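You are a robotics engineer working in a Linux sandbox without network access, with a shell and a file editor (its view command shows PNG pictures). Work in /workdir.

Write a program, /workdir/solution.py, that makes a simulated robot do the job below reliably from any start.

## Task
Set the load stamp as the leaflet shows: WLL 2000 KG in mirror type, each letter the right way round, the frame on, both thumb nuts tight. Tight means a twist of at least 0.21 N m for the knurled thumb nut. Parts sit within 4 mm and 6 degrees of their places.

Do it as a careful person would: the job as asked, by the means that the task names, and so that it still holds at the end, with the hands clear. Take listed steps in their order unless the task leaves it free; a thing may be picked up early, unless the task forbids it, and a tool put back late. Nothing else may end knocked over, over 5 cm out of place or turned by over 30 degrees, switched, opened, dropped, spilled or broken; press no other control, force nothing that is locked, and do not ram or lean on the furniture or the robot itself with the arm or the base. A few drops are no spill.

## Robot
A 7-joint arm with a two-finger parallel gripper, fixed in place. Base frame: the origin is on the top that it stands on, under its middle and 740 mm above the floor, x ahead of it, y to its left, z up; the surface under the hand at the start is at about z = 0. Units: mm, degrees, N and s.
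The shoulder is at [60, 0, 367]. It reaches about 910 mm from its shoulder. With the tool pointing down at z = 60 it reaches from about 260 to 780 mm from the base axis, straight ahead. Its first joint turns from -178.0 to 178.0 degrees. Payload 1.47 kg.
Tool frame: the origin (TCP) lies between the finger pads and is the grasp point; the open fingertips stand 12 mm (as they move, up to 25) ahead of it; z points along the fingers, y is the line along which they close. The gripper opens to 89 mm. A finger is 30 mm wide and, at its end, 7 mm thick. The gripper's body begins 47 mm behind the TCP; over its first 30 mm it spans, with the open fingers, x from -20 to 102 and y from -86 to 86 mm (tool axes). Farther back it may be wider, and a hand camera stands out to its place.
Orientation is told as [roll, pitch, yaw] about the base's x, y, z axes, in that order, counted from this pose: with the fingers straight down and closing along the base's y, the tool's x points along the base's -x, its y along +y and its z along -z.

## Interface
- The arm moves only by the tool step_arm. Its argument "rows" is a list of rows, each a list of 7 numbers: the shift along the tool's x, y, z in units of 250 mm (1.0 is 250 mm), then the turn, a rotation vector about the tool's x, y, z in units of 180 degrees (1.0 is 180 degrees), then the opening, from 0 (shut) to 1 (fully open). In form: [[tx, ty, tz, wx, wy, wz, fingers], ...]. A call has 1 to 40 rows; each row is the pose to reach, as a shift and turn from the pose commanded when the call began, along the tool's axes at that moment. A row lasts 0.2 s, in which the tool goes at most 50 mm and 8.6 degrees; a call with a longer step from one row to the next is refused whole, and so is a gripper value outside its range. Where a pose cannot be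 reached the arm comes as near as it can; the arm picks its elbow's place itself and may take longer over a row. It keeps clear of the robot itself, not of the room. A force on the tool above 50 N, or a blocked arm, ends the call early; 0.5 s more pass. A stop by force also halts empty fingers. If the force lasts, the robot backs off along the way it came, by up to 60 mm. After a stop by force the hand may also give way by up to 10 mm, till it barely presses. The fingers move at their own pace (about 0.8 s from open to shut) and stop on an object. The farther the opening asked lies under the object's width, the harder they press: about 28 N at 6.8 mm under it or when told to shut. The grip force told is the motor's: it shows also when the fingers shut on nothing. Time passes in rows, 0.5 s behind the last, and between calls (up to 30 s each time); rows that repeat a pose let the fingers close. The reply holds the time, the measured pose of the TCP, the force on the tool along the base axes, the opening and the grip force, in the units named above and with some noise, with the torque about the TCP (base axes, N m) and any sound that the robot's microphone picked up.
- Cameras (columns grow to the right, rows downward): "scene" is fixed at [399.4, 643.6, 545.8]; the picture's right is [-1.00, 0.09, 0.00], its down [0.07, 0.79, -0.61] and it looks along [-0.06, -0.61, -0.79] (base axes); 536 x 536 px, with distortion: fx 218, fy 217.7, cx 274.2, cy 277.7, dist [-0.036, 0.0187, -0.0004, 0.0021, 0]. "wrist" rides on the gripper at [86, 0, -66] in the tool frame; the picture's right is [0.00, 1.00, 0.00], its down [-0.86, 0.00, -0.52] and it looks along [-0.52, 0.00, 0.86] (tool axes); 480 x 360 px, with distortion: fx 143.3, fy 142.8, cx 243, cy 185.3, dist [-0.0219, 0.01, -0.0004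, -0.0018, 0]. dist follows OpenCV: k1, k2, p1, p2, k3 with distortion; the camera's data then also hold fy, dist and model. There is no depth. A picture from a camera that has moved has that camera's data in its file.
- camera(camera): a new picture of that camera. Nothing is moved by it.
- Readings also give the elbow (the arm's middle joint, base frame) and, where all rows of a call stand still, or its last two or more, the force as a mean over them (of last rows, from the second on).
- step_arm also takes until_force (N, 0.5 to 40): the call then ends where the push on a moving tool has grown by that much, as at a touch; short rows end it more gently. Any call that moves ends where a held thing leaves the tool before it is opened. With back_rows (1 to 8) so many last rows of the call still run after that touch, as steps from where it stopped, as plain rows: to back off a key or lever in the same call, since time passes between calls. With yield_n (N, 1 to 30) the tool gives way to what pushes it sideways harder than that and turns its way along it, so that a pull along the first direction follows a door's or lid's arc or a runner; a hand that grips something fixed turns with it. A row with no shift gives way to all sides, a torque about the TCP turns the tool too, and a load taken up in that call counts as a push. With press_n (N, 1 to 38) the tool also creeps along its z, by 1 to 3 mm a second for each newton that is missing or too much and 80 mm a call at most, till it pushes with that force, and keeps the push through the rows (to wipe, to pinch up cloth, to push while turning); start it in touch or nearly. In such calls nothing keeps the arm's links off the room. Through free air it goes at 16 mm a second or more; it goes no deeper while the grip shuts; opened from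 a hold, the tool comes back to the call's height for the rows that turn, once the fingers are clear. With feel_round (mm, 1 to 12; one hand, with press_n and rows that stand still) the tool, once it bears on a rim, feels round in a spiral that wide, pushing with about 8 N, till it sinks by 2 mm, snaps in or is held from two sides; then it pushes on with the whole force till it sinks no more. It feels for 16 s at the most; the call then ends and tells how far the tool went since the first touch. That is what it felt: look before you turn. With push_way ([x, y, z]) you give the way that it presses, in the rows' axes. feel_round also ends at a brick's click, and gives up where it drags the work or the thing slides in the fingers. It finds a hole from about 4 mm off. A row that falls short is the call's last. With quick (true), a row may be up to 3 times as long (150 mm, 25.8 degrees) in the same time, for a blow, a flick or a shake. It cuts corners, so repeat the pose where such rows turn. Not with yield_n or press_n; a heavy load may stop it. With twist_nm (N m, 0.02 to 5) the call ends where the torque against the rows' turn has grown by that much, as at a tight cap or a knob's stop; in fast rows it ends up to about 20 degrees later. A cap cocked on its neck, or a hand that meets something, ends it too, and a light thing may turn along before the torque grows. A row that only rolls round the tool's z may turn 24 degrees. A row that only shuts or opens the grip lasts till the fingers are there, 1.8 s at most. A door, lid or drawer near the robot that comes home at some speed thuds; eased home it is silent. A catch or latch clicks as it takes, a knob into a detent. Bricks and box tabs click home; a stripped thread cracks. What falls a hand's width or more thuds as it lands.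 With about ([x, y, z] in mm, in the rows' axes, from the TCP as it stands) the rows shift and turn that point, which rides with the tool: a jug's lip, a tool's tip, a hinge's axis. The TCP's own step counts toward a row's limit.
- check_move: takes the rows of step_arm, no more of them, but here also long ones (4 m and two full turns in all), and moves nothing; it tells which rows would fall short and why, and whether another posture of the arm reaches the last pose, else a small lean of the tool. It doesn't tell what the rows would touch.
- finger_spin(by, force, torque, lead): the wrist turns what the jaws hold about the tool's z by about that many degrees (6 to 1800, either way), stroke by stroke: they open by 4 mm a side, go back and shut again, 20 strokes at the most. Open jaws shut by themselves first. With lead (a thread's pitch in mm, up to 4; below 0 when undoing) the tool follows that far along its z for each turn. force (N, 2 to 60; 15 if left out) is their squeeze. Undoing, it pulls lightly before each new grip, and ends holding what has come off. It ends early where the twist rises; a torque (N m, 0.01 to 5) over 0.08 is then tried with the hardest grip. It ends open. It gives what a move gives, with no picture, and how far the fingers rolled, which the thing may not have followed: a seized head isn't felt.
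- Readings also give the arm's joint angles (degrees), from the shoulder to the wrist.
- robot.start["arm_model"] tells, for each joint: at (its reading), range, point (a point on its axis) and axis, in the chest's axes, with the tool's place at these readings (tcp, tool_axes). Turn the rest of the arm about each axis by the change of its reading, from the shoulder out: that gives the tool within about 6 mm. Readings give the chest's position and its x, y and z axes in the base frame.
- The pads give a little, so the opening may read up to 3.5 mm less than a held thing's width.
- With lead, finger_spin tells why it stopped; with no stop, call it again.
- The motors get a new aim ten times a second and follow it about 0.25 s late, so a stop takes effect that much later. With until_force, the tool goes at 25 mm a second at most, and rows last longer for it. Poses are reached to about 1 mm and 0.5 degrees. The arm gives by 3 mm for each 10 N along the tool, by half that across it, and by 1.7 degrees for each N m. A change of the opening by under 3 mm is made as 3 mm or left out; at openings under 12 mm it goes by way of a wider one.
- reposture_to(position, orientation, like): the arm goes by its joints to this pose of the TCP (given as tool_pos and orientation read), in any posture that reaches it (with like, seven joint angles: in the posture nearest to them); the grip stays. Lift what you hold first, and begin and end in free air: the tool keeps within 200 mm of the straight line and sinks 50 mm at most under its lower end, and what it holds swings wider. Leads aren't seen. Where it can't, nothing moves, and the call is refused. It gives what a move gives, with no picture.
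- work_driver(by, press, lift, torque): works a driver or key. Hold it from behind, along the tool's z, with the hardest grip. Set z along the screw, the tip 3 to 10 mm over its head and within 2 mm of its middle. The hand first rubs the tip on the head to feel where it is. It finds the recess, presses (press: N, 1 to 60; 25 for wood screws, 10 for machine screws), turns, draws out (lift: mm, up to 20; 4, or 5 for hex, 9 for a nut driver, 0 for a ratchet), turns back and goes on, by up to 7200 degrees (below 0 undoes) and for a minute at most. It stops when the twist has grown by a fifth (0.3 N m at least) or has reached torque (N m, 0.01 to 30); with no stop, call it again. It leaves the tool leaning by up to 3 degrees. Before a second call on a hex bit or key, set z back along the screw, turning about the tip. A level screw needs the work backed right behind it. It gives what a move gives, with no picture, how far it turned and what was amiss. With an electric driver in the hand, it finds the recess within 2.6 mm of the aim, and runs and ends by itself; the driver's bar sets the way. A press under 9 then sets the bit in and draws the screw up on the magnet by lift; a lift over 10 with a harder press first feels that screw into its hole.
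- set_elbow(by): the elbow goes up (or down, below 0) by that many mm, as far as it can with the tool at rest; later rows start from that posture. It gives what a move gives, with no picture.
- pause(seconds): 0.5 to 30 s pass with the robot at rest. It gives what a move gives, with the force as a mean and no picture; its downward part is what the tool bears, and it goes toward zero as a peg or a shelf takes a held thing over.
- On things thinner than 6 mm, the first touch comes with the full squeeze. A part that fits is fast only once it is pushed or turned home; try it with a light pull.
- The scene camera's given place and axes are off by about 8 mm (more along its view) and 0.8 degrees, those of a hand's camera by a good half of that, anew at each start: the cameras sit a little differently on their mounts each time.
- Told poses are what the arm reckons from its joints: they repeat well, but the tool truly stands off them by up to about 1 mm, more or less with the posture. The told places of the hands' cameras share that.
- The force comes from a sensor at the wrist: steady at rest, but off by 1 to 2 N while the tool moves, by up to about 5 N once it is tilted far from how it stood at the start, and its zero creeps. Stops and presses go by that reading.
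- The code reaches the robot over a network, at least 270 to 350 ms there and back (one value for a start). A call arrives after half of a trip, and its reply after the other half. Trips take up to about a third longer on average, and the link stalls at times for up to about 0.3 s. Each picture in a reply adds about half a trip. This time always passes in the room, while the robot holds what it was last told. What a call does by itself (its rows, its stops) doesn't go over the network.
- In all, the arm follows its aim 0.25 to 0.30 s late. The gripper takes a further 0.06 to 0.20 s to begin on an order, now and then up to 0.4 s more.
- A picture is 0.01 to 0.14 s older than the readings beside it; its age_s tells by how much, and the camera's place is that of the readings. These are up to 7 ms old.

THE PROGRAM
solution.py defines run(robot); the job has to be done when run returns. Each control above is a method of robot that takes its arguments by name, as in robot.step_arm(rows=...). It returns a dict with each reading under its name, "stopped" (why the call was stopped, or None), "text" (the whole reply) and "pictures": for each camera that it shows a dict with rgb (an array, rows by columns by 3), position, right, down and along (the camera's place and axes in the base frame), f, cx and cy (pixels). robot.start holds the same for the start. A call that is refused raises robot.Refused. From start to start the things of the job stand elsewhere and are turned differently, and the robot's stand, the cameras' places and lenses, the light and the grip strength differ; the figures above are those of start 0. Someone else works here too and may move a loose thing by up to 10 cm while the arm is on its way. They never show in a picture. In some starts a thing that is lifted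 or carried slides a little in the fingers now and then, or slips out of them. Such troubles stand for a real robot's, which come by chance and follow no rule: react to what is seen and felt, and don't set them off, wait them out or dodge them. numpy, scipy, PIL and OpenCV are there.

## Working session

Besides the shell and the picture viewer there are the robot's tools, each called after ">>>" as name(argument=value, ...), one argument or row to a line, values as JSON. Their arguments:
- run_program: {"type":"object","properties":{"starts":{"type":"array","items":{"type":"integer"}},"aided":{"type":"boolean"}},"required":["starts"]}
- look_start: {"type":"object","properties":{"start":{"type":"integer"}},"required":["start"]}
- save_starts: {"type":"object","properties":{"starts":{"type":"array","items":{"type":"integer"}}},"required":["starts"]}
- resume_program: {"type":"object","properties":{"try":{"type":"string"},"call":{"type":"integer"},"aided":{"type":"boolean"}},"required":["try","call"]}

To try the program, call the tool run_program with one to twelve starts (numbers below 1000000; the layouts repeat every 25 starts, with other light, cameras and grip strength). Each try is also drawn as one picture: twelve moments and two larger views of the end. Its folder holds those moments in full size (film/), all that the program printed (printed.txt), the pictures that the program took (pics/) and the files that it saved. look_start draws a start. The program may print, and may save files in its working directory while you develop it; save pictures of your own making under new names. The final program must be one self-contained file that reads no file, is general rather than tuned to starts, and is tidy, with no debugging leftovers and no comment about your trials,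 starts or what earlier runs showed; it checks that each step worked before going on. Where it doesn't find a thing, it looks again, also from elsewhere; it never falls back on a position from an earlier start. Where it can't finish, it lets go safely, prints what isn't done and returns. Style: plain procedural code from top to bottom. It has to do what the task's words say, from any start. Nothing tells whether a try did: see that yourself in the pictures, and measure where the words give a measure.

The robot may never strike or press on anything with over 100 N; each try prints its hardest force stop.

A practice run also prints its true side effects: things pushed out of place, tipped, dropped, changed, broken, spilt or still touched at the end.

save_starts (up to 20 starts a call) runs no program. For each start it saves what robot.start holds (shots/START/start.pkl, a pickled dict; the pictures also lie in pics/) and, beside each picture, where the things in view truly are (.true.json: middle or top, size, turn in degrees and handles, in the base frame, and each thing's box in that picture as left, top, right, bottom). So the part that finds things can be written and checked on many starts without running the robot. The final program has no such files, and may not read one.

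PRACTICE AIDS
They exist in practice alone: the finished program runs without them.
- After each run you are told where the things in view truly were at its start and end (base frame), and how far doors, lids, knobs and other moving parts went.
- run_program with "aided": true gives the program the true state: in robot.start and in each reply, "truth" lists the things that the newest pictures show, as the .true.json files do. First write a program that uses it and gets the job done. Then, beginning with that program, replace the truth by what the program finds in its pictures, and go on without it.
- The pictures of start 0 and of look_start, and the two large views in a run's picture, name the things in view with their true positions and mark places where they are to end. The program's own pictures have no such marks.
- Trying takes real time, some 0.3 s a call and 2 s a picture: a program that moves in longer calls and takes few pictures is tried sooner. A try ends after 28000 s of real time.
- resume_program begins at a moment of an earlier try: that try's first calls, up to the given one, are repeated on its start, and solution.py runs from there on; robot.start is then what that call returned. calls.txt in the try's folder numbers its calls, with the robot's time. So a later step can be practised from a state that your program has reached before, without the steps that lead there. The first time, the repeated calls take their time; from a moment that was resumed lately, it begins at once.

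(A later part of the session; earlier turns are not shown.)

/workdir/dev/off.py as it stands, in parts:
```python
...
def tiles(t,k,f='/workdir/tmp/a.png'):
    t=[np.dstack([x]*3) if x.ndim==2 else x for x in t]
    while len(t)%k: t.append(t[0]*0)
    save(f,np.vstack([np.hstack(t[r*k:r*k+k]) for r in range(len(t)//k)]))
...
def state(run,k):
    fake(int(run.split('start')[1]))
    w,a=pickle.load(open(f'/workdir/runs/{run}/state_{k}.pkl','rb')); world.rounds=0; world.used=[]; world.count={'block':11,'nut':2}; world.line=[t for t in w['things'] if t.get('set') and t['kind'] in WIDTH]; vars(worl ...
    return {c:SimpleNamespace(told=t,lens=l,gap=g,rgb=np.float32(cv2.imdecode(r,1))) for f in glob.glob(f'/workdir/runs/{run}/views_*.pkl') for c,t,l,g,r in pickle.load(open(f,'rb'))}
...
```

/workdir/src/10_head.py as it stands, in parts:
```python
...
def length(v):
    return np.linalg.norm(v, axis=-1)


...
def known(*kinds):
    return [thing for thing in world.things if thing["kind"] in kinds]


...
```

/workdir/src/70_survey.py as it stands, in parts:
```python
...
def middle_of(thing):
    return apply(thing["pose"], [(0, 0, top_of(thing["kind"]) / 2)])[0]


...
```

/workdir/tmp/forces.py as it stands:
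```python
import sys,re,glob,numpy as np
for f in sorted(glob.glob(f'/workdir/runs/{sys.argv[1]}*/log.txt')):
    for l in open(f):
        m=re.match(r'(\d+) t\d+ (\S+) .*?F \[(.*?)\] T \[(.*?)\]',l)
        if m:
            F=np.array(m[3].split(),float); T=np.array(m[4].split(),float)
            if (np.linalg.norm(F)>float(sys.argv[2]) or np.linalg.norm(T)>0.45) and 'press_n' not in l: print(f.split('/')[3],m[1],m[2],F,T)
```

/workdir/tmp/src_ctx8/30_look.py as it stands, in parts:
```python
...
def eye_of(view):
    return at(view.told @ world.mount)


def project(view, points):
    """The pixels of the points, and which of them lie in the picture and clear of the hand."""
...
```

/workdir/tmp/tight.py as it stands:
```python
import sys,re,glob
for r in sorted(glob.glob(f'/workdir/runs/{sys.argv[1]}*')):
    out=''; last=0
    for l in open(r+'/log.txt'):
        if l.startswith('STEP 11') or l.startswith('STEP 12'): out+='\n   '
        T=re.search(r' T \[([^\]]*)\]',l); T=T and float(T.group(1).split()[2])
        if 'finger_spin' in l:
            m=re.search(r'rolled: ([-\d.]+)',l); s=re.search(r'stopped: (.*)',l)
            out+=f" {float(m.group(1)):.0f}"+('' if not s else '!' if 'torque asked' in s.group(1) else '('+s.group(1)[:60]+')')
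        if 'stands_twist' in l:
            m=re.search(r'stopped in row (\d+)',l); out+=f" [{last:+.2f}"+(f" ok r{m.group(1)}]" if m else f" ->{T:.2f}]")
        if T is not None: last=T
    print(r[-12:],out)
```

```bash
cd /workdir && cat > tmp/t3.py <<'EOF'
exec(open('/workdir/dev/off.py').read())
V=state('032_start512',1); out=[]
for b in known('0')[:2]+known('blank')+known('L')[:1]:
    c=[]
    for k,v in V.items():
        if k>230: continue
        p,s=project(v,middle_of(b)[None]); d=length(eye_of(v)-middle_of(b))
        if s[0]: c.append((d,k,p[0]))
    for d,k,p in sorted(c,key=lambda x:x[0])[:5]:
        out.append(cv2.resize(cv2.getRectSubPix(np.uint8(V[k].rgb),(70,70),tuple(map(float,p))),None,fx=3.5,fy=3.5,interpolation=cv2.INTER_CUBIC))
tiles(out,5)
EOF
python3 tmp/t3.py; grep -n GLYPHS -A16 src/45_edges.py | head -40 | cut -c1-200
```

```text
5:GLYPHS = {
6-    "W": [[(-11.2, 9.1), (-5.2, -9), (-4.2, -9), (0, 2.6), (4.2, -9), (5.2, -9), (11.2, 9.1), (8, 9.1), (4.7, -0.8),
7-           (1.2, 9.1), (-1.2, 9.1), (-4.7, -0.8), (-8, 9.1)]],
8-    "L": [[(6.1, 9.2), (2, 9.2), (2, -5.5), (-6.1, -5.5), (-6.1, -9.1), (6.1, -9.1)]],
9-    "2": [[(6.4, 7.2), (0.6, 9.2), (-3.6, 7.6), (-5.7, 3.9), (-5.2, 0.9), (-0.7, -5.3), (-7, -5.3), (-7, -9.1),
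10-           (7.2, -9.1), (0.8, -1.4), (-1.4, 2.3), (-0.9, 4.4), (1.6, 5.4), (6.4, 2.7)]],
11-    "0": [[(0, 9.2), (-3.8, 8), (-6.5, 4.9), (-7.7, 0), (-6.5, -4.9), (-3.8, -8), (0, -9.2), (3.8, -8), (6.5, -4.9),
12-           (7.7, 0), (6.5, 4.9), (3.8, 8)],
13-          [(0, 5.4), (2.3, 4), (3, 0), (2.3, -4), (0, -5.4), (-2.3, -4), (-3, 0), (-2.3, 4)]],
14-    "KG": [[(14.2, 9), (10.9, 9), (10.9, 2.8), (5.9, 9), (1.8, 9), (8.2, 0.3), (0.3, -9), (4.6, -9), (10.9, -2.1),
15-            (10.9, -9), (14.2, -9)],
16-           [(-8.8, 9.2), (-13.9, 7.5), (-13.9, 3.9), (-8.9, 5.6), (-5.6, 4.8), (-3.4, 2.2), (-3.4, -2.4), (-6.2, -5.2),
17-            (-10.8, -5.3), (-10.8, -2.8), (-8, -2.8), (-8, 0.5), (-14.2, 0.5), (-14.2, -7.4), (-8.2, -9.2), (-3.8, -7.9),
18-            (-1.2, -5), (0.1, 0), (-1.2, 4.9), (-3.8, 7.8)]],
19-    "4": [[(-6, 9.3), (-6, 0), (-8.4, 0), (-8.4, -3.6), (-6, -3.6), (-6, -9.3), (-1.1, -9.3), (-1.1, -3.6), (8.3, -3.6),
20-           (8.3, -1.6), (-3.4, 9.3)], [(-1.1, 2.6), (1.4, 0), (-1.1, 0)]],
21-    "T": [[(-9.2, 9.3), (-9.2, 5.6), (-2.2, 5.6), (-2.2, -9.2), (2.2, -9.2), (2.2, 5.6), (9.2, 5.6), (9.2, 9.3)]],
--
65:    letters = [[(x, y, FACE) for x, y in [*ring, ring[0]]] for ring in GLYPHS.get(kind, [])]
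66-    return dotted(lines + letters, 3)
67-
68-
69-@functools.lru_cache(None)
70-def solid(kind):
71-    """The boxes by which a part hides its own edges."""
72-    if kind == "nut":
73-        return joined(octagon(NUT_WIDTH, HUB_HEIGHT, NUT_HEIGHT), octagon(HUB_WIDTH, 0, NUT_HEIGHT))
74-    w, top = WIDTH[kind] / 2, min(top_of(kind), BODY_TOP)
75-    return spans((-w, w, -BODY / 2, BODY / 2, 0, top), (-w, w, -FLANGE / 2, FLANGE / 2, 0, FLANGE_TOP))
76-
77-
78-def find_edges(view, thing, reach, others):
79-    """Seeks the thing's edges within reach pixels: which were found, their pixels and their normals."""
80-    points, ways = outline(thing["kind"])
81-    points, ways = apply(thing["pose"], points), unit(ways) @ thing["pose"][:3, :3].T
```

View /workdir/tmp/a.png

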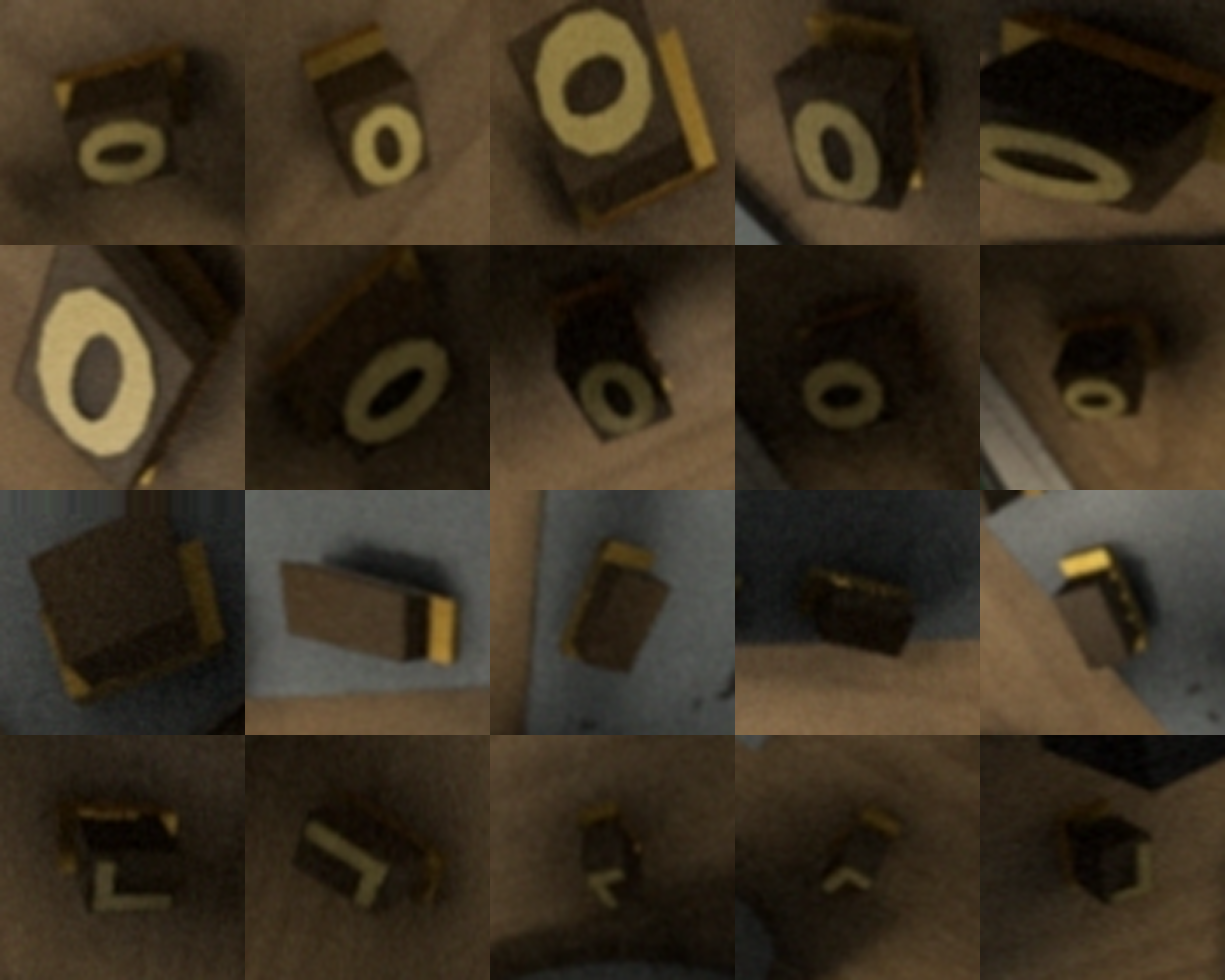

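>>> run_program(
  starts=[521,522,523,524,600,601,602,604,606,607,613,614],
  aided=true,
)

```text
start 521: the program ran to its end; ended at 1704 s after 677 calls; force stops 0; side effects: none; picture: runs/033_start521/film.png
truly, at the start (base frame, mm): letter w block middle [234.0, 90.0, 24.0], turned 86.0 degrees; letter l block middle [102.0, 681.0, 24.0], turned -34.0 degrees; letter l block middle [300.0, -36.0, 8.0], turned 59.0 degrees; blank block middle [170.0, 561.0, 20.0], turned -76.0 degrees; figure two block middle [365.0, 564.0, 15.0], turned -84.0 degrees; zero block middle [298.0, 121.0, 24.0], turned 78.0 degrees; zero block middle [252.0, 515.0, 13.0], turned 5.0 degrees; zero block middle [368.0, -69.0, 15.0], turned -55.0 degrees; kilogram block middle [331.0, 204.0, 13.0], turned -9.0 degrees; clamp frame middle [101.0, 355.0, 24.0], turned -85.0 degrees; knurled thumb nut middle [420.0, 279.0, 7.0], turned -114.0 degrees; knurled thumb nut middle [362.0, 277.0, 7.0], turned -88.0 degrees; frame rest middle [101.0, 355.0, 11.0], turned -85.0 degrees; type holder middle [302.0, 346.0, 22.0], turned -92.0 degrees; figure four block middle [253.0, 590.0, 24.0], turned -91.0 degrees; type board middle [294.0, 76.0, 11.0], turned -92.0 degrees
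truly, at the end (base frame, mm): letter w block middle [251.0, 272.0, 30.0], turned -92.0 degrees; letter l block middle [251.0, 293.0, 30.0], turned -92.0 degrees; letter l block middle [252.0, 309.0, 30.0], turned -92.0 degrees; blank block middle [252.0, 323.0, 26.0], turned 88.0 degrees; figure two block middle [253.0, 337.0, 30.0], turned -92.0 degrees; zero block middle [254.0, 375.0, 30.0], turned 88.0 degrees; zero block middle [255.0, 394.0, 30.0], turned 88.0 degrees; zero block middle [254.0, 356.0, 30.0], turned 88.0 degrees; kilogram block middle [256.0, 419.0, 30.0], turned -92.0 degrees; clamp frame middle [254.0, 347.0, 25.0], turned -92.0 degrees; knurled thumb nut middle [258.0, 477.0, 35.0], turned -27.0 degrees; knurled thumb nut middle [249.0, 219.0, 34.0], turned 117.0 degrees; type holder middle [302.0, 346.0, 22.0], turned -92.0 degrees; type board middle [294.0, 76.0, 11.0], turned -92.0 degrees; letter t block middle [348.0, 34.0, 24.0], turned -98.0 degrees; frame rest middle [101.0, 355.0, 11.0], turned -85.0 degrees
DONE

start 522: the program ran to its end; ended at 1403 s after 564 calls; force stops 0; side effects: none; picture: runs/033_start522/film.png
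truly, at the start (base frame, mm): letter w block middle [266.0, -201.0, 24.0], turned -160.0 degrees; letter l block middle [613.0, 186.0, 24.0], turned -6.0 degrees; letter l block middle [268.0, -261.0, 24.0], turned 7.0 degrees; blank block middle [675.0, 185.0, 20.0], turned 142.0 degrees; figure two block middle [554.0, 268.0, 15.0], turned 112.0 degrees; zero block middle [159.0, -322.0, 24.0], turned 155.0 degrees; zero block middle [629.0, -39.0, 10.0], turned -152.0 degrees; zero block middle [284.0, -24.0, 15.0], turned 88.0 degrees; kilogram block middle [105.0, -284.0, 24.0], turned -38.0 degrees; clamp frame middle [356.0, 162.0, 24.0], turned -123.0 degrees; knurled thumb nut middle [571.0, -114.0, 7.0], turned 143.0 degrees; knurled thumb nut middle [495.0, -187.0, 7.0], turned -166.0 degrees; leaflet middle [625.0, -260.0, 133.0], turned -136.0 degrees; type holder middle [450.0, -76.0, 22.0], turned -136.0 degrees; letter t block middle [210.0, -300.0, 24.0], turned -117.0 degrees; type board middle [172.0, -244.0, 11.0], turned -111.0 degrees
truly, at the end (base frame, mm): letter w block middle [361.0, -92.0, 30.0], turned -137.0 degrees; letter l block middle [376.0, -78.0, 30.0], turned -137.0 degrees; letter l block middle [388.0, -67.0, 30.0], turned -137.0 degrees; blank block middle [398.0, -57.0, 26.0], turned -137.0 degrees; figure two block middle [408.0, -47.0, 30.0], turned -137.0 degrees; zero block middle [421.0, -35.0, 30.0], turned 43.0 degrees; zero block middle [449.0, -8.0, 30.0], turned 43.0 degrees; zero block middle [435.0, -21.0, 30.0], turned 43.0 degrees; kilogram block middle [468.0, 9.0, 30.0], turned -137.0 degrees; clamp frame middle [416.0, -41.0, 25.0], turned -137.0 degrees; knurled thumb nut middle [322.0, -129.0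, 34.0], turned -30.0 degrees; knurled thumb nut middle [509.0, 49.0, 35.0], turned -106.0 degrees; type holder middle [450.0, -76.0, 22.0], turned -137.0 degrees; type board middle [172.0, -244.0, 11.0], turned -111.0 degrees; letter t block middle [210.0, -300.0, 24.0], turned -117.0 degrees; frame rest middle [356.0, 162.0, 11.0], turned -123.0 degrees
DONE

start 523: the program ran to its end; ended at 1636 s after 662 calls; force stops 0; side effects: none; picture: runs/033_start523/film.png
truly, at the start (base frame, mm): letter w block middle [791.0, 202.0, 24.0], turned 159.0 degrees; letter l block middle [89.0, 467.0, 15.0], turned 22.0 degrees; letter l block middle [653.0, 171.0, 24.0], turned 58.0 degrees; blank block middle [49.0, 333.0, 16.0], turned 99.0 degrees; figure two block middle [166.0, 138.0, 15.0], turned 46.0 degrees; zero block middle [500.0, 419.0, 15.0], turned -107.0 degrees; zero block middle [318.0, 422.0, 15.0], turned -33.0 degrees; zero block middle [444.0, 183.0, 15.0], turned -170.0 degrees; kilogram block middle [718.0, 204.0, 24.0], turned 31.0 degrees; clamp frame middle [375.0, 85.0, 24.0], turned -16.0 degrees; knurled thumb nut middle [307.0, 363.0, 7.0], turned 5.0 degrees; knurled thumb nut middle [571.0, 307.0, 7.0], turned 5.0 degrees; frame rest middle [375.0, 85.0, 11.0], turned -16.0 degrees; type holder middle [418.0, 303.0, 22.0], turned -5.0 degrees; type board middle [708.0, 204.0, 11.0], turned -20.0 degrees; figure four block middle [182.0, 391.0, 24.0], turned 11.0 degrees
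truly, at the end (base frame, mm): letter w block middle [490.0, 248.0, 30.0], turned -5.0 degrees; letter l block middle [453.0, 251.0, 30.0], turned -5.0 degrees; letter l block middle [469.0, 249.0, 30.0], turned -5.0 degrees; blank block middle [439.0, 252.0, 26.0], turned -5.0 degrees; figure two block middle [424.0, 253.0, 30.0], turned -5.0 degrees; zero block middle [368.0, 258.0, 30.0], turned 175.0 degrees; zero block middle [387.0, 256.0, 30.0], turned -5.0 degrees; zero block middle [406.0, 254.0, 30.0], turned 175.0 degrees; kilogram block middle [343.0, 260.0, 30.0], turned -5.0 degrees; clamp frame middle [414.0, 254.0, 25.0], turned -5.0 degrees; knurled thumb nut middle [285.0, 264.0, 35.0], turned 63.0 degrees; knurled thumb nut middle [543.0, 243.0, 34.0], turned -138.0 degrees; type holder middle [418.0, 302.0, 22.0], turned -5.0 degrees; type board middle [708.0, 204.0, 11.0], turned -20.0 degrees; letter t block middle [764.0, 242.0, 24.0], turned -26.0 degrees; frame rest middle [375.0, 85.0, 11.0], turned -16.0 degrees
DONE

start 524: the program ran to its end; ended at 1577 s after 631 calls; force stops 0; side effects: none; picture: runs/033_start524/film.png
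truly, at the start (base frame, mm): letter w block middle [355.0, -186.0, 15.0], turned -153.0 degrees; letter l block middle [590.0, 373.0, 20.0], turned 117.0 degrees; letter l block middle [444.0, 63.0, 8.0], turned 25.0 degrees; blank block middle [620.0, 495.0, 11.0], turned -96.0 degrees; figure two block middle [538.0, 466.0, 15.0], turned 177.0 degrees; zero block middle [247.0, -98.0, 15.0], turned 112.0 degrees; zero block middle [676.0, 327.0, 24.0], turned -103.0 degrees; zero block middle [396.0, -103.0, 24.0], turned 130.0 degrees; kilogram block middle [430.0, 0.0, 24.0], turned 44.0 degrees; clamp frame middle [372.0, 290.0, 24.0], turned -127.0 degrees; knurled thumb nut middle [711.0, 195.0, 7.0], turned -124.0 degrees; knurled thumb nut middle [615.0, -3.0, 7.0], turned 65.0 degrees; type holder middle [594.0, 158.0, 22.0], turned -130.0 degrees; type board middle [423.0, -51.0, 11.0], turned -130.0 degrees; letter t block middle [440.0, -117.0, 24.0], turned -135.0 degrees; frame rest middle [372.0, 290.0, 11.0], turned -127.0 degrees
truly, at the end (base frame, mm): letter w block middle [507.0, 131.0, 30.0], turned -130.0 degrees; letter l block middle [521.0, 147.0, 30.0], turned -130.0 degrees; letter l block middle [531.0, 159.0, 30.0], turned -130.0 degrees; blank block middle [540.0, 170.0, 26.0], turned 50.0 degrees; figure two block middle [549.0, 181.0, 30.0], turned -130.0 degrees; zero block middle [585.0, 225.0, 30.0], turned -130.0 degrees; zero block middle [573.0, 210.0, 30.0], turned -130.0 degrees; zero block middle [561.0, 195.0, 30.0], turned -130.0 degrees; kilogram block middle [602.0, 244.0, 30.0], turned -130.0 degrees; clamp frame middle [556.0, 188.0, 25.0], turned -130.0 degrees; knurled thumb nut middle [474.0, 90.0, 34.0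], turned 79.0 degrees; knurled thumb nut middle [638.0, 289.0, 35.0], turned 115.0 degrees; type holder middle [594.0, 158.0, 22.0], turned -130.0 degrees; type board middle [423.0, -51.0, 11.0], turned -130.0 degrees; letter t block middle [440.0, -117.0, 24.0], turned -135.0 degrees; frame rest middle [372.0, 290.0, 11.0], turned -127.0 degrees
DONE

start 600: the program ran to its end; ended at 1981 s after 828 calls; force stops 0; side effects: none; picture: runs/033_start600/film.png
truly, at the start (base frame, mm): letter w block middle [308.0, -47.0, 24.0], turned -43.0 degrees; letter l block middle [246.0, 255.0, 15.0], turned 84.0 degrees; letter l block middle [491.0, 278.0, 15.0], turned 84.0 degrees; blank block middle [237.0, 501.0, 20.0], turned -133.0 degrees; figure two block middle [53.0, 245.0, 15.0], turned 55.0 degrees; zero block middle [451.0, -19.0, 15.0], turned -161.0 degrees; zero block middle [259.0, 337.0, 15.0], turned 101.0 degrees; zero block middle [285.0, -102.0, 24.0], turned -51.0 degrees; kilogram block middle [259.0, 45.0, 24.0], turned 95.0 degrees; clamp frame middle [175.0, 276.0, 24.0], turned -88.0 degrees; knurled thumb nut middle [432.0, 393.0, 7.0], turned -65.0 degrees; knurled thumb nut middle [492.0, 180.0, 7.0], turned 51.0 degrees; figure four block middle [349.0, 502.0, 24.0], turned -78.0 degrees; type holder middle [373.0, 269.0, 22.0], turned -90.0 degrees; frame rest middle [175.0, 276.0, 11.0], turned -88.0 degrees; type board middle [290.0, 537.0, 11.0], turned -84.0 degrees
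truly, at the end (base frame, mm): letter w block middle [323.0, 193.0, 30.0], turned -90.0 degrees; letter l block middle [324.0, 230.0, 30.0], turned -90.0 degrees; letter l block middle [323.0, 214.0, 30.0], turned -90.0 degrees; blank block middle [324.0, 244.0, 26.0], turned -90.0 degrees; figure two block middle [324.0, 259.0, 30.0], turned -90.0 degrees; zero block middle [324.0, 315.0, 30.0], turned 90.0 degrees; zero block middle [323.0, 296.0, 30.0], turned -90.0 degrees; zero block middle [324.0, 277.0, 30.0], turned 90.0 degrees; kilogram block middle [324.0, 341.0, 30.0], turned -90.0 degrees; clamp frame middle [324.0, 269.0, 25.0], turned -90.0 degrees; knurled thumb nut middle [323.0, 140.0, 34.0], turned 138.0 degrees; knurled thumb nut middle [324.0, 398.0, 35.0], turned 113.0 degrees; type holder middle [372.0, 269.0, 22.0], turned -90.0 degrees; type board middle [312.0, -24.0, 11.0], turned -93.0 degrees; frame rest middle [175.0, 276.0, 11.0], turned -88.0 degrees; leaflet middle [632.0, 279.0, 133.0], turned -91.0 degrees
Trouble in setting block 3 (L): the L has slipped in the fingers.
Trouble in setting block 5 (2): the 2 has slipped in the fingers.
Trouble in setting block 5 (2): the 2 has slipped in the fingers.
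DONE

start 601: the program ran to its end; ended at 1739 s after 700 calls; force stops 0; side effects: none; picture: runs/033_start601/film.png
truly, at the start (base frame, mm): letter w block middle [420.0, 47.0, 24.0], turned 47.0 degrees; letter l block middle [432.0, 319.0, 15.0], turned -7.0 degrees; letter l block middle [454.0, 175.0, 15.0], turned -118.0 degrees; blank block middle [204.0, 692.0, 11.0], turned 97.0 degrees; figure two block middle [189.0, 268.0, 15.0], turned 57.0 degrees; zero block middle [436.0, -77.0, 15.0], turned 96.0 degrees; zero block middle [171.0, 407.0, 15.0], turned -43.0 degrees; zero block middle [183.0, -20.0, 15.0], turned 110.0 degrees; kilogram block middle [346.0, 99.0, 24.0], turned 43.0 degrees; clamp frame middle [98.0, 340.0, 24.0], turned -80.0 degrees; knurled thumb nut middle [452.0, 263.0, 7.0], turned 98.0 degrees; knurled thumb nut middle [384.0, 174.0, 7.0], turned -75.0 degrees; frame rest middle [98.0, 340.0, 11.0], turned -80.0 degrees; type holder middle [330.0, 288.0, 22.0], turned -86.0 degrees; type board middle [310.0, 557.0, 11.0], turned -86.0 degrees; figure four block middle [368.0, 521.0, 24.0], turned -79.0 degrees
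truly, at the end (base frame, mm): letter w block middle [287.0, 208.0, 30.0], turned -86.0 degrees; letter l block middle [284.0, 245.0, 30.0], turned -86.0 degrees; letter l block middle [285.0, 229.0, 30.0], turned -86.0 degrees; blank block middle [283.0, 259.0, 26.0], turned 94.0 degrees; figure two block middle [282.0, 274.0, 30.0], turned -86.0 degrees; zero block middle [279.0, 311.0, 30.0], turned 94.0 degrees; zero block middle [280.0, 292.0, 30.0], turned 94.0 degrees; zero block middle [278.0, 330.0, 30.0], turned -86.0 degrees; kilogram block middle [276.0, 355.0, 30.0], turned -86.0 degrees; clamp frame middle [281.0, 284.0, 25.0], turned -86.0 degrees; knurled thumb nut middle [271.0, 413.0, 35.0], turned 160.0 degrees; knurled thumb nut middle [291.0, 156.0, 34.0], turned 159.0 degrees; type holder middle [330.0, 288.0, 22.0], turned -86.0 degrees; type board middle [351.0, 19.0, 11.0], turned -86.0 degrees; letter t block middle [409.0, -17.0, 24.0], turned -92.0 degrees; frame rest middle [98.0, 340.0, 11.0], turned -80.0 degrees
Trouble in setting block 4 (blank): the blank has slipped in the fingers.
DONE

start 602: the program ran to its end; ended at 1752 s after 723 calls; force stops 0; side effects: none; picture: runs/033_start602/film.png
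truly, at the start (base frame, mm): letter w block middle [466.0, -84.0, 15.0], turned 168.0 degrees; letter l block middle [629.0, 390.0, 19.0], turned -42.0 degrees; letter l block middle [368.0, 161.0, 15.0], turned -162.0 degrees; blank block middle [459.0, 354.0, 11.0], turned 67.0 degrees; figure two block middle [541.0, 359.0, 20.0], turned -108.0 degrees; zero block middle [118.0, -214.0, 15.0], turned 61.0 degrees; zero block middle [677.0, 354.0, 15.0], turned 49.0 degrees; zero block middle [312.0, -172.0, 24.0], turned 112.0 degrees; kilogram block middle [429.0, -131.0, 15.0], turned 45.0 degrees; clamp frame middle [294.0, 192.0, 24.0], turned -134.0 degrees; knurled thumb nut middle [452.0, 240.0, 7.0], turned 141.0 degrees; knurled thumb nut middle [374.0, -60.0, 7.0], turned -162.0 degrees; leaflet middle [649.0, -109.0, 133.0], turned -133.0 degrees; letter t block middle [277.0, -232.0, 24.0], turned -140.0 degrees; type board middle [266.0, -165.0, 11.0], turned -134.0 degrees; type holder middle [444.0, 57.0, 22.0], turned -133.0 degrees
truly, at the end (base frame, mm): letter w block middle [354.0, 35.0, 30.0], turned -133.0 degrees; letter l block middle [380.0, 62.0, 30.0], turned -133.0 degrees; letter l block middle [369.0, 51.0, 30.0], turned -133.0 degrees; blank block middle [389.0, 72.0, 26.0], turned -133.0 degrees; figure two block middle [399.0, 83.0, 30.0], turned -133.0 degrees; zero block middle [438.0, 124.0, 30.0], turned -133.0 degrees; zero block middle [425.0, 110.0, 30.0], turned 47.0 degrees; zero block middle [412.0, 96.0, 30.0], turned -133.0 degrees; kilogram block middle [455.0, 143.0, 30.0], turned -133.0 degrees; clamp frame middle [406.0, 90.0, 25.0], turned -134.0 degrees; knurled thumb nut middle [318.0, -3.0, 34.0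], turned -79.0 degrees; knurled thumb nut middle [495.0, 185.0, 35.0], turned -78.0 degrees; type holder middle [442.0, 57.0, 22.0], turned -133.0 degrees; type board middle [266.0, -165.0, 11.0], turned -134.0 degrees; frame rest middle [294.0, 192.0, 11.0], turned -134.0 degrees; letter t block middle [277.0, -232.0, 24.0], turned -140.0 degrees
Trouble in setting block 3 (L): the L has slipped in the fingers.
Trouble in setting block 3 (L): the L has slipped in the fingers.
Trouble in setting block 5 (2): the 2 has slipped in the fingers.
Trouble in setting block 8 (0): the 0 has slipped in the fingers.
DONE

start 604: the program ran to its end; ended at 1571 s after 637 calls; force stops 0; side effects: none; picture: runs/033_start604/film.png
truly, at the start (base frame, mm): letter w block middle [439.0, 195.0, 24.0], turned 145.0 degrees; letter l block middle [468.0, 684.0, 8.0], turned -179.0 degrees; letter l block middle [554.0, 120.0, 15.0], turned 176.0 degrees; blank block middle [102.0, 603.0, 11.0], turned 72.0 degrees; figure two block middle [212.0, 480.0, 15.0], turned -83.0 degrees; zero block middle [457.0, 318.0, 15.0], turned 15.0 degrees; zero block middle [402.0, 663.0, 24.0], turned 23.0 degrees; zero block middle [459.0, 261.0, 15.0], turned 103.0 degrees; kilogram block middle [212.0, 416.0, 15.0], turned 137.0 degrees; clamp frame middle [117.0, 361.0, 24.0], turned -73.0 degrees; knurled thumb nut middle [437.0, 521.0, 7.0], turned -3.0 degrees; knurled thumb nut middle [369.0, 286.0, 7.0], turned -94.0 degrees; frame rest middle [117.0, 361.0, 11.0], turned -73.0 degrees
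truly, at the end (base frame, mm): letter w block middle [296.0, 303.0, 30.0], turned -84.0 degrees; letter l block middle [292.0, 340.0, 30.0], turned -84.0 degrees; letter l block middle [294.0, 324.0, 30.0], turned -84.0 degrees; blank block middle [291.0, 354.0, 26.0], turned 96.0 degrees; figure two block middle [289.0, 369.0, 30.0], turned -84.0 degrees; zero block middle [285.0, 406.0, 30.0], turned -84.0 degrees; zero block middle [283.0, 425.0, 30.0], turned -84.0 degrees; zero block middle [287.0, 387.0, 30.0], turned 96.0 degrees; kilogram block middle [280.0, 450.0, 30.0], turned -84.0 degrees; clamp frame middle [288.0, 379.0, 25.0], turned -84.0 degrees; knurled thumb nut middle [274.0, 506.0, 35.0], turned 44.0 degrees; knurled thumb nut middle [302.0, 250.0, 34.0], turned 146.0 degrees; type holder middle [337.0, 384.0, 22.0], turned -84.0 degrees; type board middle [362.0, 120.0, 11.0], turned -85.0 degrees; letter t block middle [420.0, 85.0, 24.0], turned -91.0 degrees; frame rest middle [118.0, 361.0, 11.0], turned -73.0 degrees
DONE

start 606: the program ran to its end; ended at 1568 s after 644 calls; force stops 0; side effects: none; picture: runs/033_start606/film.png
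truly, at the start (base frame, mm): letter w block middle [418.0, -68.0, 15.0], turned -99.0 degrees; letter l block middle [229.0, 491.0, 15.0], turned -3.0 degrees; letter l block middle [309.0, 41.0, 24.0], turned 59.0 degrees; blank block middle [464.0, 513.0, 6.0], turned 98.0 degrees; figure two block middle [315.0, 751.0, 15.0], turned 160.0 degrees; zero block middle [375.0, 185.0, 10.0], turned 104.0 degrees; zero block middle [465.0, 622.0, 24.0], turned 9.0 degrees; zero block middle [246.0, 382.0, 15.0], turned 135.0 degrees; kilogram block middle [337.0, 96.0, 24.0], turned -105.0 degrees; clamp frame middle [123.0, 333.0, 24.0], turned -107.0 degrees; knurled thumb nut middle [463.0, 394.0, 7.0], turned -103.0 degrees; knurled thumb nut middle [495.0, 283.0, 7.0], turned -169.0 degrees; frame rest middle [123.0, 333.0, 11.0], turned -107.0 degrees; type holder middle [382.0, 343.0, 22.0], turned -93.0 degrees; type board middle [383.0, 615.0, 11.0], turned -91.0 degrees; figure four block middle [438.0, 574.0, 24.0], turned -84.0 degrees
truly, at the end (base frame, mm): letter w block middle [329.0, 270.0, 30.0], turned -93.0 degrees; letter l block middle [330.0, 291.0, 30.0], turned -93.0 degrees; letter l block middle [331.0, 307.0, 30.0], turned -93.0 degrees; blank block middle [331.0, 321.0, 26.0], turned -93.0 degrees; figure two block middle [332.0, 335.0, 30.0], turned -93.0 degrees; zero block middle [336.0, 392.0, 30.0], turned -93.0 degrees; zero block middle [334.0, 373.0, 30.0], turned -93.0 degrees; zero block middle [333.0, 354.0, 30.0], turned -93.0 degrees; kilogram block middle [337.0, 417.0, 30.0], turned -93.0 degrees; clamp frame middle [334.0, 345.0, 25.0], turned -93.0 degrees; knurled thumb nut middle [325.0, 217.0, 34.0], turned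 102.0 degrees; knurled thumb nut middle [340.0, 475.0, 35.0], turned -91.0 degrees; type holder middle [382.0, 343.0, 22.0], turned -93.0 degrees; type board middle [367.0, 73.0, 11.0], turned -93.0 degrees; letter t block middle [420.0, 30.0, 24.0], turned -99.0 degrees; frame rest middle [123.0, 333.0, 11.0], turned -107.0 degrees
DONE

start 607: the program ran to its end; ended at 1730 s after 663 calls; force stops 0; side effects: none; picture: runs/033_start607/film.png
truly, at the start (base frame, mm): letter w block middle [290.0, 153.0, 24.0], turned -1.0 degrees; letter l block middle [724.0, -454.0, 24.0], turned 94.0 degrees; letter l block middle [342.0, -213.0, 15.0], turned -125.0 degrees; blank block middle [630.0, -157.0, 11.0], turned -94.0 degrees; figure two block middle [468.0, -377.0, 15.0], turned 176.0 degrees; zero block middle [327.0, 211.0, 19.0], turned -137.0 degrees; zero block middle [762.0, -413.0, 24.0], turned -96.0 degrees; zero block middle [152.0, -77.0, 15.0], turned 154.0 degrees; kilogram block middle [490.0, -17.0, 15.0], turned 35.0 degrees; clamp frame middle [692.0, -100.0, 24.0], turned 128.0 degrees; knurled thumb nut middle [460.0, -225.0, 7.0], turned 138.0 degrees; knurled thumb nut middle [340.0, -87.0, 7.0], turned 140.0 degrees; type board middle [304.0, 100.0, 11.0], turned 104.0 degrees; letter t block middle [241.0, 126.0, 24.0], turned 98.0 degrees; type holder middle [447.0, -171.0, 22.0], turned 128.0 degrees
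truly, at the end (base frame, mm): letter w block middle [437.0, -82.0, 30.0], turned 129.0 degrees; letter l block middle [460.0, -111.0, 30.0], turned 129.0 degrees; letter l block middle [450.0, -98.0, 30.0], turned 129.0 degrees; blank block middle [469.0, -122.0, 26.0], turned 129.0 degrees; figure two block middle [478.0, -133.0, 30.0], turned 129.0 degrees; zero block middle [514.0, -177.0, 30.0], turned -51.0 degrees; zero block middle [490.0, -148.0, 30.0], turned 129.0 degrees; zero block middle [502.0, -162.0, 30.0], turned -51.0 degrees; kilogram block middle [530.0, -198.0, 30.0], turned 129.0 degrees; clamp frame middle [484.0, -141.0, 25.0], turned 129.0 degrees; knurled thumb nut middle [404.0, -40.0, 34.0], turned 30.0 degrees; knurled thumb nut middle [566.0, -242.0, 35.0], turned 143.0 degrees; type holder middle [447.0, -172.0, 22.0], turned 129.0 degrees; type board middle [304.0, 100.0, 11.0], turned 104.0 degrees; letter t block middle [241.0, 126.0, 24.0], turned 98.0 degrees; leaflet middle [261.0, -329.0, 133.0], turned 128.0 degrees
DONE

start 613: the program ran to its end; ended at 1632 s after 633 calls; force stops 0; side effects: none; picture: runs/033_start613/film.png
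truly, at the start (base frame, mm): letter w block middle [251.0, 16.0, 24.0], turned -115.0 degrees; letter l block middle [224.0, 706.0, 24.0], turned -89.0 degrees; letter l block middle [382.0, 8.0, 19.0], turned 174.0 degrees; blank block middle [129.0, 544.0, 11.0], turned 105.0 degrees; figure two block middle [343.0, 773.0, 15.0], turned 177.0 degrees; zero block middle [362.0, 169.0, 24.0], turned -175.0 degrees; zero block middle [66.0, 497.0, 15.0], turned 38.0 degrees; zero block middle [232.0, 115.0, 24.0], turned -26.0 degrees; kilogram block middle [353.0, -68.0, 15.0], turned 93.0 degrees; clamp frame middle [70.0, 316.0, 24.0], turned -89.0 degrees; knurled thumb nut middle [432.0, 431.0, 7.0], turned -168.0 degrees; knurled thumb nut middle [422.0, 290.0, 7.0], turned -116.0 degrees; frame rest middle [70.0, 316.0, 11.0], turned -89.0 degrees; type holder middle [320.0, 368.0, 22.0], turned -91.0 degrees; type board middle [339.0, 626.0, 11.0], turned -93.0 degrees; figure four block middle [391.0, 583.0, 24.0], turned -87.0 degrees
truly, at the end (base frame, mm): letter w block middle [269.0, 293.0, 30.0], turned -91.0 degrees; letter l block middle [270.0, 314.0, 30.0], turned -91.0 degrees; letter l block middle [270.0, 330.0, 30.0], turned -91.0 degrees; blank block middle [270.0, 344.0, 26.0], turned -91.0 degrees; figure two block middle [270.0, 359.0, 30.0], turned -91.0 degrees; zero block middle [271.0, 377.0, 30.0], turned 89.0 degrees; zero block middle [271.0, 396.0, 30.0], turned 89.0 degrees; zero block middle [272.0, 415.0, 30.0], turned 89.0 degrees; kilogram block middle [272.0, 441.0, 30.0], turned -92.0 degrees; clamp frame middle [271.0, 369.0, 25.0], turned -92.0 degrees; knurled thumb nut middle [268.0, 240.0, 34.0], turned 34.0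 degrees; knurled thumb nut middle [274.0, 498.0, 35.0], turned -74.0 degrees; type holder middle [320.0, 368.0, 22.0], turned -91.0 degrees; type board middle [316.0, 104.0, 11.0], turned -86.0 degrees; letter t block middle [373.0, 68.0, 24.0], turned -92.0 degrees; frame rest middle [70.0, 316.0, 11.0], turned -89.0 degrees
DONE

start 614: the program ran to its end; ended at 1918 s after 810 calls; force stops 0; side effects: none; picture: runs/033_start614/film.png
truly, at the start (base frame, mm): letter w block middle [716.0, -185.0, 24.0], turned -160.0 degrees; letter l block middle [275.0, -103.0, 15.0], turned 58.0 degrees; letter l block middle [609.0, -327.0, 24.0], turned -138.0 degrees; blank block middle [499.0, 51.0, 11.0], turned 105.0 degrees; figure two block middle [372.0, -195.0, 15.0], turned -56.0 degrees; zero block middle [597.0, -39.0, 15.0], turned 2.0 degrees; zero block middle [383.0, 224.0, 15.0], turned 82.0 degrees; zero block middle [814.0, -335.0, 15.0], turned 87.0 degrees; kilogram block middle [612.0, -218.0, 24.0], turned 140.0 degrees; clamp frame middle [262.0, -219.0, 24.0], turned -42.0 degrees; knurled thumb nut middle [471.0, -6.0, 7.0], turned -25.0 degrees; knurled thumb nut middle [558.0, 0.0, 7.0], turned -80.0 degrees; type holder middle [465.0, -80.0, 22.0], turned -42.0 degrees; leaflet middle [635.0, 109.0, 133.0], turned -42.0 degrees; figure four block middle [331.0, 115.0, 24.0], turned -35.0 degrees; type board middle [265.0, 101.0, 11.0], turned -42.0 degrees
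truly, at the end (base frame, mm): letter w block middle [489.0, -168.0, 30.0], turned -42.0 degrees; letter l block middle [461.0, -143.0, 30.0], turned -42.0 degrees; letter l block middle [473.0, -153.0, 30.0], turned -42.0 degrees; blank block middle [451.0, -134.0, 26.0], turned -42.0 degrees; figure two block middle [440.0, -124.0, 30.0], turned -42.0 degrees; zero block middle [398.0, -87.0, 30.0], turned 138.0 degrees; zero block middle [426.0, -112.0, 30.0], turned -42.0 degrees; zero block middle [412.0, -99.0, 30.0], turned -42.0 degrees; kilogram block middle [379.0, -69.0, 30.0], turned -42.0 degrees; clamp frame middle [432.0, -117.0, 25.0], turned -42.0 degrees; knurled thumb nut middle [528.0, -203.0, 34.0], turned 172.0 degrees; knurled thumb nut middle [336.0, -31.0, 35.0], turned -19.0 degrees; type holder middle [465.0, -81.0, 22.0], turned -42.0 degrees; type board middle [673.0, -259.0, 11.0], turned -40.0 degrees; letter t block middle [739.0, -242.0, 24.0], turned -46.0 degrees; frame rest middle [262.0, -219.0, 11.0], turned -42.0 degrees
Trouble in setting block 3 (L): the L has slipped in the fingers.
Trouble in setting block 3 (L): the L has slipped in the fingers.
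Trouble in setting block 6 (0): the 0 has slipped in the fingers.
DONE
```

```bash
cd /workdir; ls runs | tail -3; python3 tmp/tight.py 033 | cut -c1-200; python3 tmp/forces.py 033 8 | cut -c1-200
```

```text
033_start607
033_start613
033_start614
033_start521 
    720 720 720 108! [-0.03 ok r16]
    720 720 600! [-0.01 ok r24] [+0.05 ->0.20] 1! [+0.03 ->0.13] 1! [+0.11 ok r3]
033_start522 
    720 720 720 139! [+0.01 ok r4]
    720 720 586(it turns too hard, or the strokes slip, at about 0.26 N m) [-0.01 ok r11] [+0.01 ok r4]
033_start523 
    720 720 720 109! [-0.08 ok r10]
    720 720 600! [-0.04 ->0.20] 1! [+0.01 ok r5] [-0.07 ok r4]
033_start524 
    720 720 720 312! [-0.01 ok r3]
    720 720 631! [-0.01 ok r7] [+0.08 ok r3]
033_start600 
    720 720 720 105! [+0.02 ok r7]
    720 720 591! [+0.07 ok r10] [+0.00 ok r4]
033_start601 
    720 720 720 130! [+0.03 ok r4]
    720 720 600! [+0.05 ok r11] [-0.05 ok r30]
033_start602 
    720 720 720 156! [+0.04 ok r7]
    720 720 610! [+0.02 ok r4] [+0.12 ->0.03] 1! [+0.10 ok r3]
033_start604 
    720 720 720 132! [-0.01 ok r5]
    720 720 639! [+0.00 ok r7] [+0.09 ok r3]
033_start606 
    720 720 720 111! [+0.15 ok r5]
    720 720 606! [+0.04 ok r4] [-0.02 ok r11]
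033_start607 
    720 720 720 131! [+0.05 ok r3]
    720 720 688! [+0.01 ok r9] [+0.07 ->0.14] 10! [+0.08 ok r3]
033_start613 
    720 720 720 106! [+0.00 ok r7]
    720 720 590! [-0.05 ->0.14] 60! [+0.04 ok r3] [-0.08 ok r30]
033_start614 
    720 720 720 123! [+0.07 ok r4]
    720 720 599! [-0.03 ->0.19] 63! [+0.04 ok r7] [+0.01 ok r30]
033_start607 406 move<pick_up<shift_part [-1.3 -1.5 -9.5] [-0.41  0.19  0.01]
```

```bash
cd /workdir && cat src/40_large.py; sed -n 22,140p src/45_edges.py; cat build.sh
```

```text
# ---------------------------------------------------------------- finding the large things

# Colours as log(green / red) and log(blue / red), counted from the colour of the table.
COLOURS = {"wood": (0, 0), "grey": (0.12, 0.37), "green": (0.56, 0.55), "red": (-0.38, -0.34), "paper": (0.12, 0.22)}
TOP_COLOUR = {"frame": "green", "holder": "grey", "board": "grey", "leaflet": "paper"}

# What each large thing shows from above: patches (colour, weight, x0, x1, y0, y1), later ones on top.
PATCHES = {
    "frame": [("green", -1, -165, 165, -40, 40), ("green", 1.5, -146, 146, -23, 23), ("green", -1, -90, 90, -12, 12)],
    "holder": [("grey", -1, -165, 165, -45, 45), ("grey", 1, -149, 149, -27, 27), ("red", 6, -8, 8, 60, 122)],
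    "stamp": [("green", -1, -165, 165, -40, 40), ("green", 1.5, -146, 146, -23, 23), ("green", -1, -90, 90, -12, 12),
              ("red", 6, -8, 8, 60, 122)],
    "board": [("grey", -1, -103, 103, -138, 130), ("grey", 0.4, -85, 85, -120, 111)],
    "leaflet": [("paper", -1, -235, 235, -121, -76), ("paper", 1, -210, 210, -96, -70)],
}


def chroma(rgb):
    logs = np.log(rgb + 4)
    return logs[..., 1:] - logs[..., :1]


def mosaic(views, middle, half, cell, cue=lambda view: view.rgb):
    """The views, or a cue in them, laid onto a level plane: its points, their values and which were seen."""
    ticks = np.arange(-half, half + cell / 2, cell, dtype=float)
    points = middle + np.dstack([*np.meshgrid(ticks, ticks), np.zeros((len(ticks),) * 2)])
    total, weights = 0, 1e-12
    for view in views:
        pixels, seen = project(view, points)
        blocked = np.uint8(hidden(points[::4, ::4], eye_of(view), tall_boxes()))
        seen &= cv2.resize(cv2.dilate(blocked, None), seen.shape) == 0
        weight = seen * (abs(unit(points - eye_of(view))[..., 2]) ** 3 * 300 / eye_of(view)[2]) ** 3
        total, weights = total + np.atleast_3d(sample(cue(view), pixels)) * weight[..., None], weights + weight
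    return points, np.float32(total / weights[..., None]), weights > 1e-3


def likeness(rgb, colour):
    """How nearly each pixel has the colour, from 0 (like the table or unlike) to 1."""
    tint, wanted = chroma(rgb) - world.wood, np.array(COLOURS[colour])
    part = np.clip(tint @ wanted / (wanted @ wanted), 0, 1.5)
    return np.clip(2 * part - 0.5, 0, 1) * np.clip(2 - length(tint - part[..., None] * wanted) / 0.09, 0, 1)


def match_patches(kind, views, around, half, height, yaws=range(0, 360, 3), cell=4):
    """The pose at which the thing's patches fit the views best, and the share of a perfect fit."""
    points, rgb, seen = mosaic(views, np.array([*around[:2], height]), half + 260, cell)
    maps = {colour: np.float32(likeness(rgb, colour) * seen) for colour, *_ in PATCHES[kind]}
    ticks = np.arange(-260, 261, cell)
    best = (-np.inf, None)
    for yaw in yaws:
        x, y = np.moveaxis(np.dstack(np.meshgrid(ticks, ticks)) @ turn(Z, yaw)[:2, :2], -1, 0)
        kernels = {colour: np.zeros(x.shape, np.float32) for colour in maps}
        for colour, weight, x0, x1, y0, y1 in PATCHES[kind]:
            kernels[colour][(x > x0) & (x < x1) & (y > y0) & (y < y1)] = weight
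        fit = sum(cv2.matchTemplate(maps[colour], kernels[colour], cv2.TM_CCORR) for colour in maps)
        share = fit.max() / sum(kernel.clip(0).sum() for kernel in kernels.values())
        if share > best[0]:
            place = points[tuple(np.add(np.unravel_index(fit.argmax(), fit.shape), len(ticks) // 2))]
            best = (share, flat(*place[:2], yaw))
    return best[1], best[0]

}


def oblong(half_x, half_y, z):
    return [(-half_x, -half_y, z), (half_x, -half_y, z), (half_x, half_y, z), (-half_x, half_y, z), (-half_x, -half_y, z)]


def circle(x, radius, z):
    return [(x + radius * np.cos(a), radius * np.sin(a), z) for a in np.linspace(0, 2 * np.pi, 17)]


def dotted(lines, spacing):
    """Evenly spread points along the lines, and for each the stretch of line that it stands for."""
    points, ways = [], []
    for line in lines:
        for a, b in zip(np.array(line[:-1], float), np.array(line[1:], float)):
            count = max(1, round(length(b - a) / spacing))
            points += [a + (b - a) * (k + 0.5) / count for k in range(count)]
            ways += [(b - a) / count] * count
    return np.array(points), np.array(ways)


@functools.lru_cache(None)
def outline(kind):
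    """The edges of a thing. Those round a coloured top face run anticlockwise."""
    if kind == "frame":
        window = oblong(89.75, FRAME_WIDTH / 2 - RAIL, FRAME_THICK)[::-1]
        holes = [circle(x, 4.45, FRAME_THICK)[::-1] for x in (-STUD_AT, STUD_AT)]
        return dotted([oblong(146, FRAME_WIDTH / 2, FRAME_THICK), window, *holes], 5)
    if kind == "holder":
        return dotted([oblong(149.2, 27, HOLDER_TOP)], 5)
    if kind == "board":
        return dotted([[(-85, 105, BOARD_TOP), (-85, -120, BOARD_TOP), (85, -120, BOARD_TOP), (85, 105, BOARD_TOP)]], 6)
    if kind == "leaflet":
        return dotted([apply(leaflet_sheet(), [(-210, 0, 120), (-210, 0, 0), (210, 0, 0), (210, 0, 120)])], 8)
    if kind == "nut":
        rims = [(NUT_WIDTH, NUT_HEIGHT), (NUT_WIDTH, HUB_HEIGHT), (HUB_WIDTH, HUB_HEIGHT), (HUB_WIDTH, 0)]
        return dotted([circle(0, width / 2, z) for width, z in [*rims, (STUD_WIDTH, 0), (STUD_WIDTH, NUT_HEIGHT)]], 3)
    w, top = WIDTH[kind] / 2, min(top_of(kind), BODY_TOP)
    side = np.array([(-FLANGE / 2, 0), (FLANGE / 2, 0), (FLANGE / 2, FLANGE_TOP), (BODY / 2, FLANGE_TOP), (BODY / 2, top),
                     (-BODY / 2, top), (-BODY / 2, FLANGE_TOP), (-FLANGE / 2, FLANGE_TOP), (-FLANGE / 2, 0)])
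    lines = [[(x, y, z) for y, z in side] for x in (-w, w)] + [[(-w, y, z), (w, y, z)] for y, z in side[:-1]]
    lines += [[(x, -BODY / 2, FLANGE_TOP), (x, BODY / 2, FLANGE_TOP)] for x in (-w, w)]
    letters = [[(x, y, FACE) for x, y in [*ring, ring[0]]] for ring in GLYPHS.get(kind, [])]
    return dotted(lines + letters, 3)


@functools.lru_cache(None)
def solid(kind):
    """The boxes by which a part hides its own edges."""
    if kind == "nut":
        return joined(octagon(NUT_WIDTH, HUB_HEIGHT, NUT_HEIGHT), octagon(HUB_WIDTH, 0, NUT_HEIGHT))
    w, top = WIDTH[kind] / 2, min(top_of(kind), BODY_TOP)
    return spans((-w, w, -BODY / 2, BODY / 2, 0, top), (-w, w, -FLANGE / 2, FLANGE / 2, 0, FLANGE_TOP))


def find_edges(view, thing, reach, others):
    """Seeks the thing's edges within reach pixels: which were found, their pixels and their normals."""
    points, ways = outline(thing["kind"])
    points, ways = apply(thing["pose"], points), unit(ways) @ thing["pose"][:3, :3].T
    colour, sight = TOP_COLOUR.get(thing["kind"]), eye_of(view) - points
    pixels, seen = project(view, points)
    own = others if colour else joined(others, moved(thing["pose"], solid(thing["kind"])))
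    seen &= ~hidden(points, eye_of(view), own) & (length(sight) < 400) & (unit(sight)[:, 2] > 0.4)
    if colour and reach < 4:
        seen &= (np.cross(ways, thing["pose"][:3, 2]) * unit(sight)).sum(1) < 0.15 * (thing["kind"] == "frame")
    if not seen.any():
        return np.zeros(0, int), pixels[:0], pixels[:0]
    which, pixels = np.flatnonzero(seen), pixels[seen]
    along = unit(project(view, points[seen] + 0.2 * ways[seen])[0] - pixels)
    normals, steps = along[:, ::-1] * [1, -1], np.arange(-reach - 3, reach + 3.1, 0.25)
    across = pixels[:, None] + steps[:, None] * normals[:, None]
    profile = np.mean([sample(view.rgb, across + k * along[:, None]) for k in (-1, 0, 1)], 0)
    if colour and reach >= 4:
        cue = likeness(profile, colour) if colour == "green" else chroma(profile) @ unit(np.array(COLOURS[colour]))
        slope = 4 * gaussian_filter1d(cue, 4, axis=1, order=1)
    else:
        slope = 4 * gaussian_filter1d(profile, 3, axis=1, order=1) / (gaussian_filter1d(profile, 12, axis=1) + 10)
        slope = length(slope - 0.6 * slope.mean(2, keepdims=True))
    peaks = (slope >= np.roll(slope, 1, 1)) & (slope > np.roll(slope, -1, 1)) & (abs(steps) <= reach)
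    best, rows = (slope * peaks * np.exp(-0.5 * (steps / reach) ** 2)).argmax(1), np.arange(len(which))
    before, top, after = (slope[rows, best + k] for k in (-1, 0, 1))
    offset = steps[best] + 0.125 * (before - after) / np.minimum(before - 2 * top + after, -1e-9)
    good = peaks[rows, best] & (top > 0.025)
    return which[good], (pixels + offset[:, None] * normals)[good], normals[good]


def nudged(pose, change, axes):
    """The pose, shifted along and turned about the given axes through its own origin."""
    pivot = shift(at(pose)) @ axes
    return pivot @ shift(change[:3]) @ turn(change[3:], 1) @ inv(pivot) @ pose


def fit_edges(things, views, reaches, give=(9, 9, 0, 0, 0, 5), axes=np.eye(4), calibrate=False):
    """Moves the things, and the camera's mount if asked, onto their edges; tells how many edges agree."""
    models = [outline(thing["kind"])[0] for thing in things]
    gives = np.array([*[give] * len(things), np.multiply([8, 8, 12, 1, 1, 1], calibrate)], float)
    for reach in reaches:
        others, poses, mount = obstacles(things, 0), [thing["pose"] for thing in things], world.mount
        found = [(view, k, *find_edges(view, thing, reach, others)) for view in views for k, thing in enumerate(things)]

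        def misses(amounts):
            changes = np.zeros(gives.shape)
            changes[gives > 0] = amounts * gives[gives > 0]
            world.mount = mount @ nudged(np.eye(4), changes[-1], np.eye(4))
            for thing, pose, change in zip(things, poses, changes):
                thing["pose"] = nudged(pose, change, axes)
            points = [apply(thing["pose"], model) for thing, model in zip(things, models)]
            return np.hstack([*[((project(view, points[k][which])[0] - pixels) * normals).sum(1)
                                for view, k, which, pixels, normals in found], 0.5 * amounts])

        free = int((gives > 0).sum())
        result = least_squares(misses, np.zeros(free), loss="cauchy", f_scale=max(0.35, reach / 6), max_nfev=15)
        left = misses(result.x)[:-free]
    return int((abs(left) < 0.7).sum())

#!/bin/bash
cd /workdir; cat src/*.py "$@" > solution.py; python3 -m py_compile solution.py && wc -l solution.py
```

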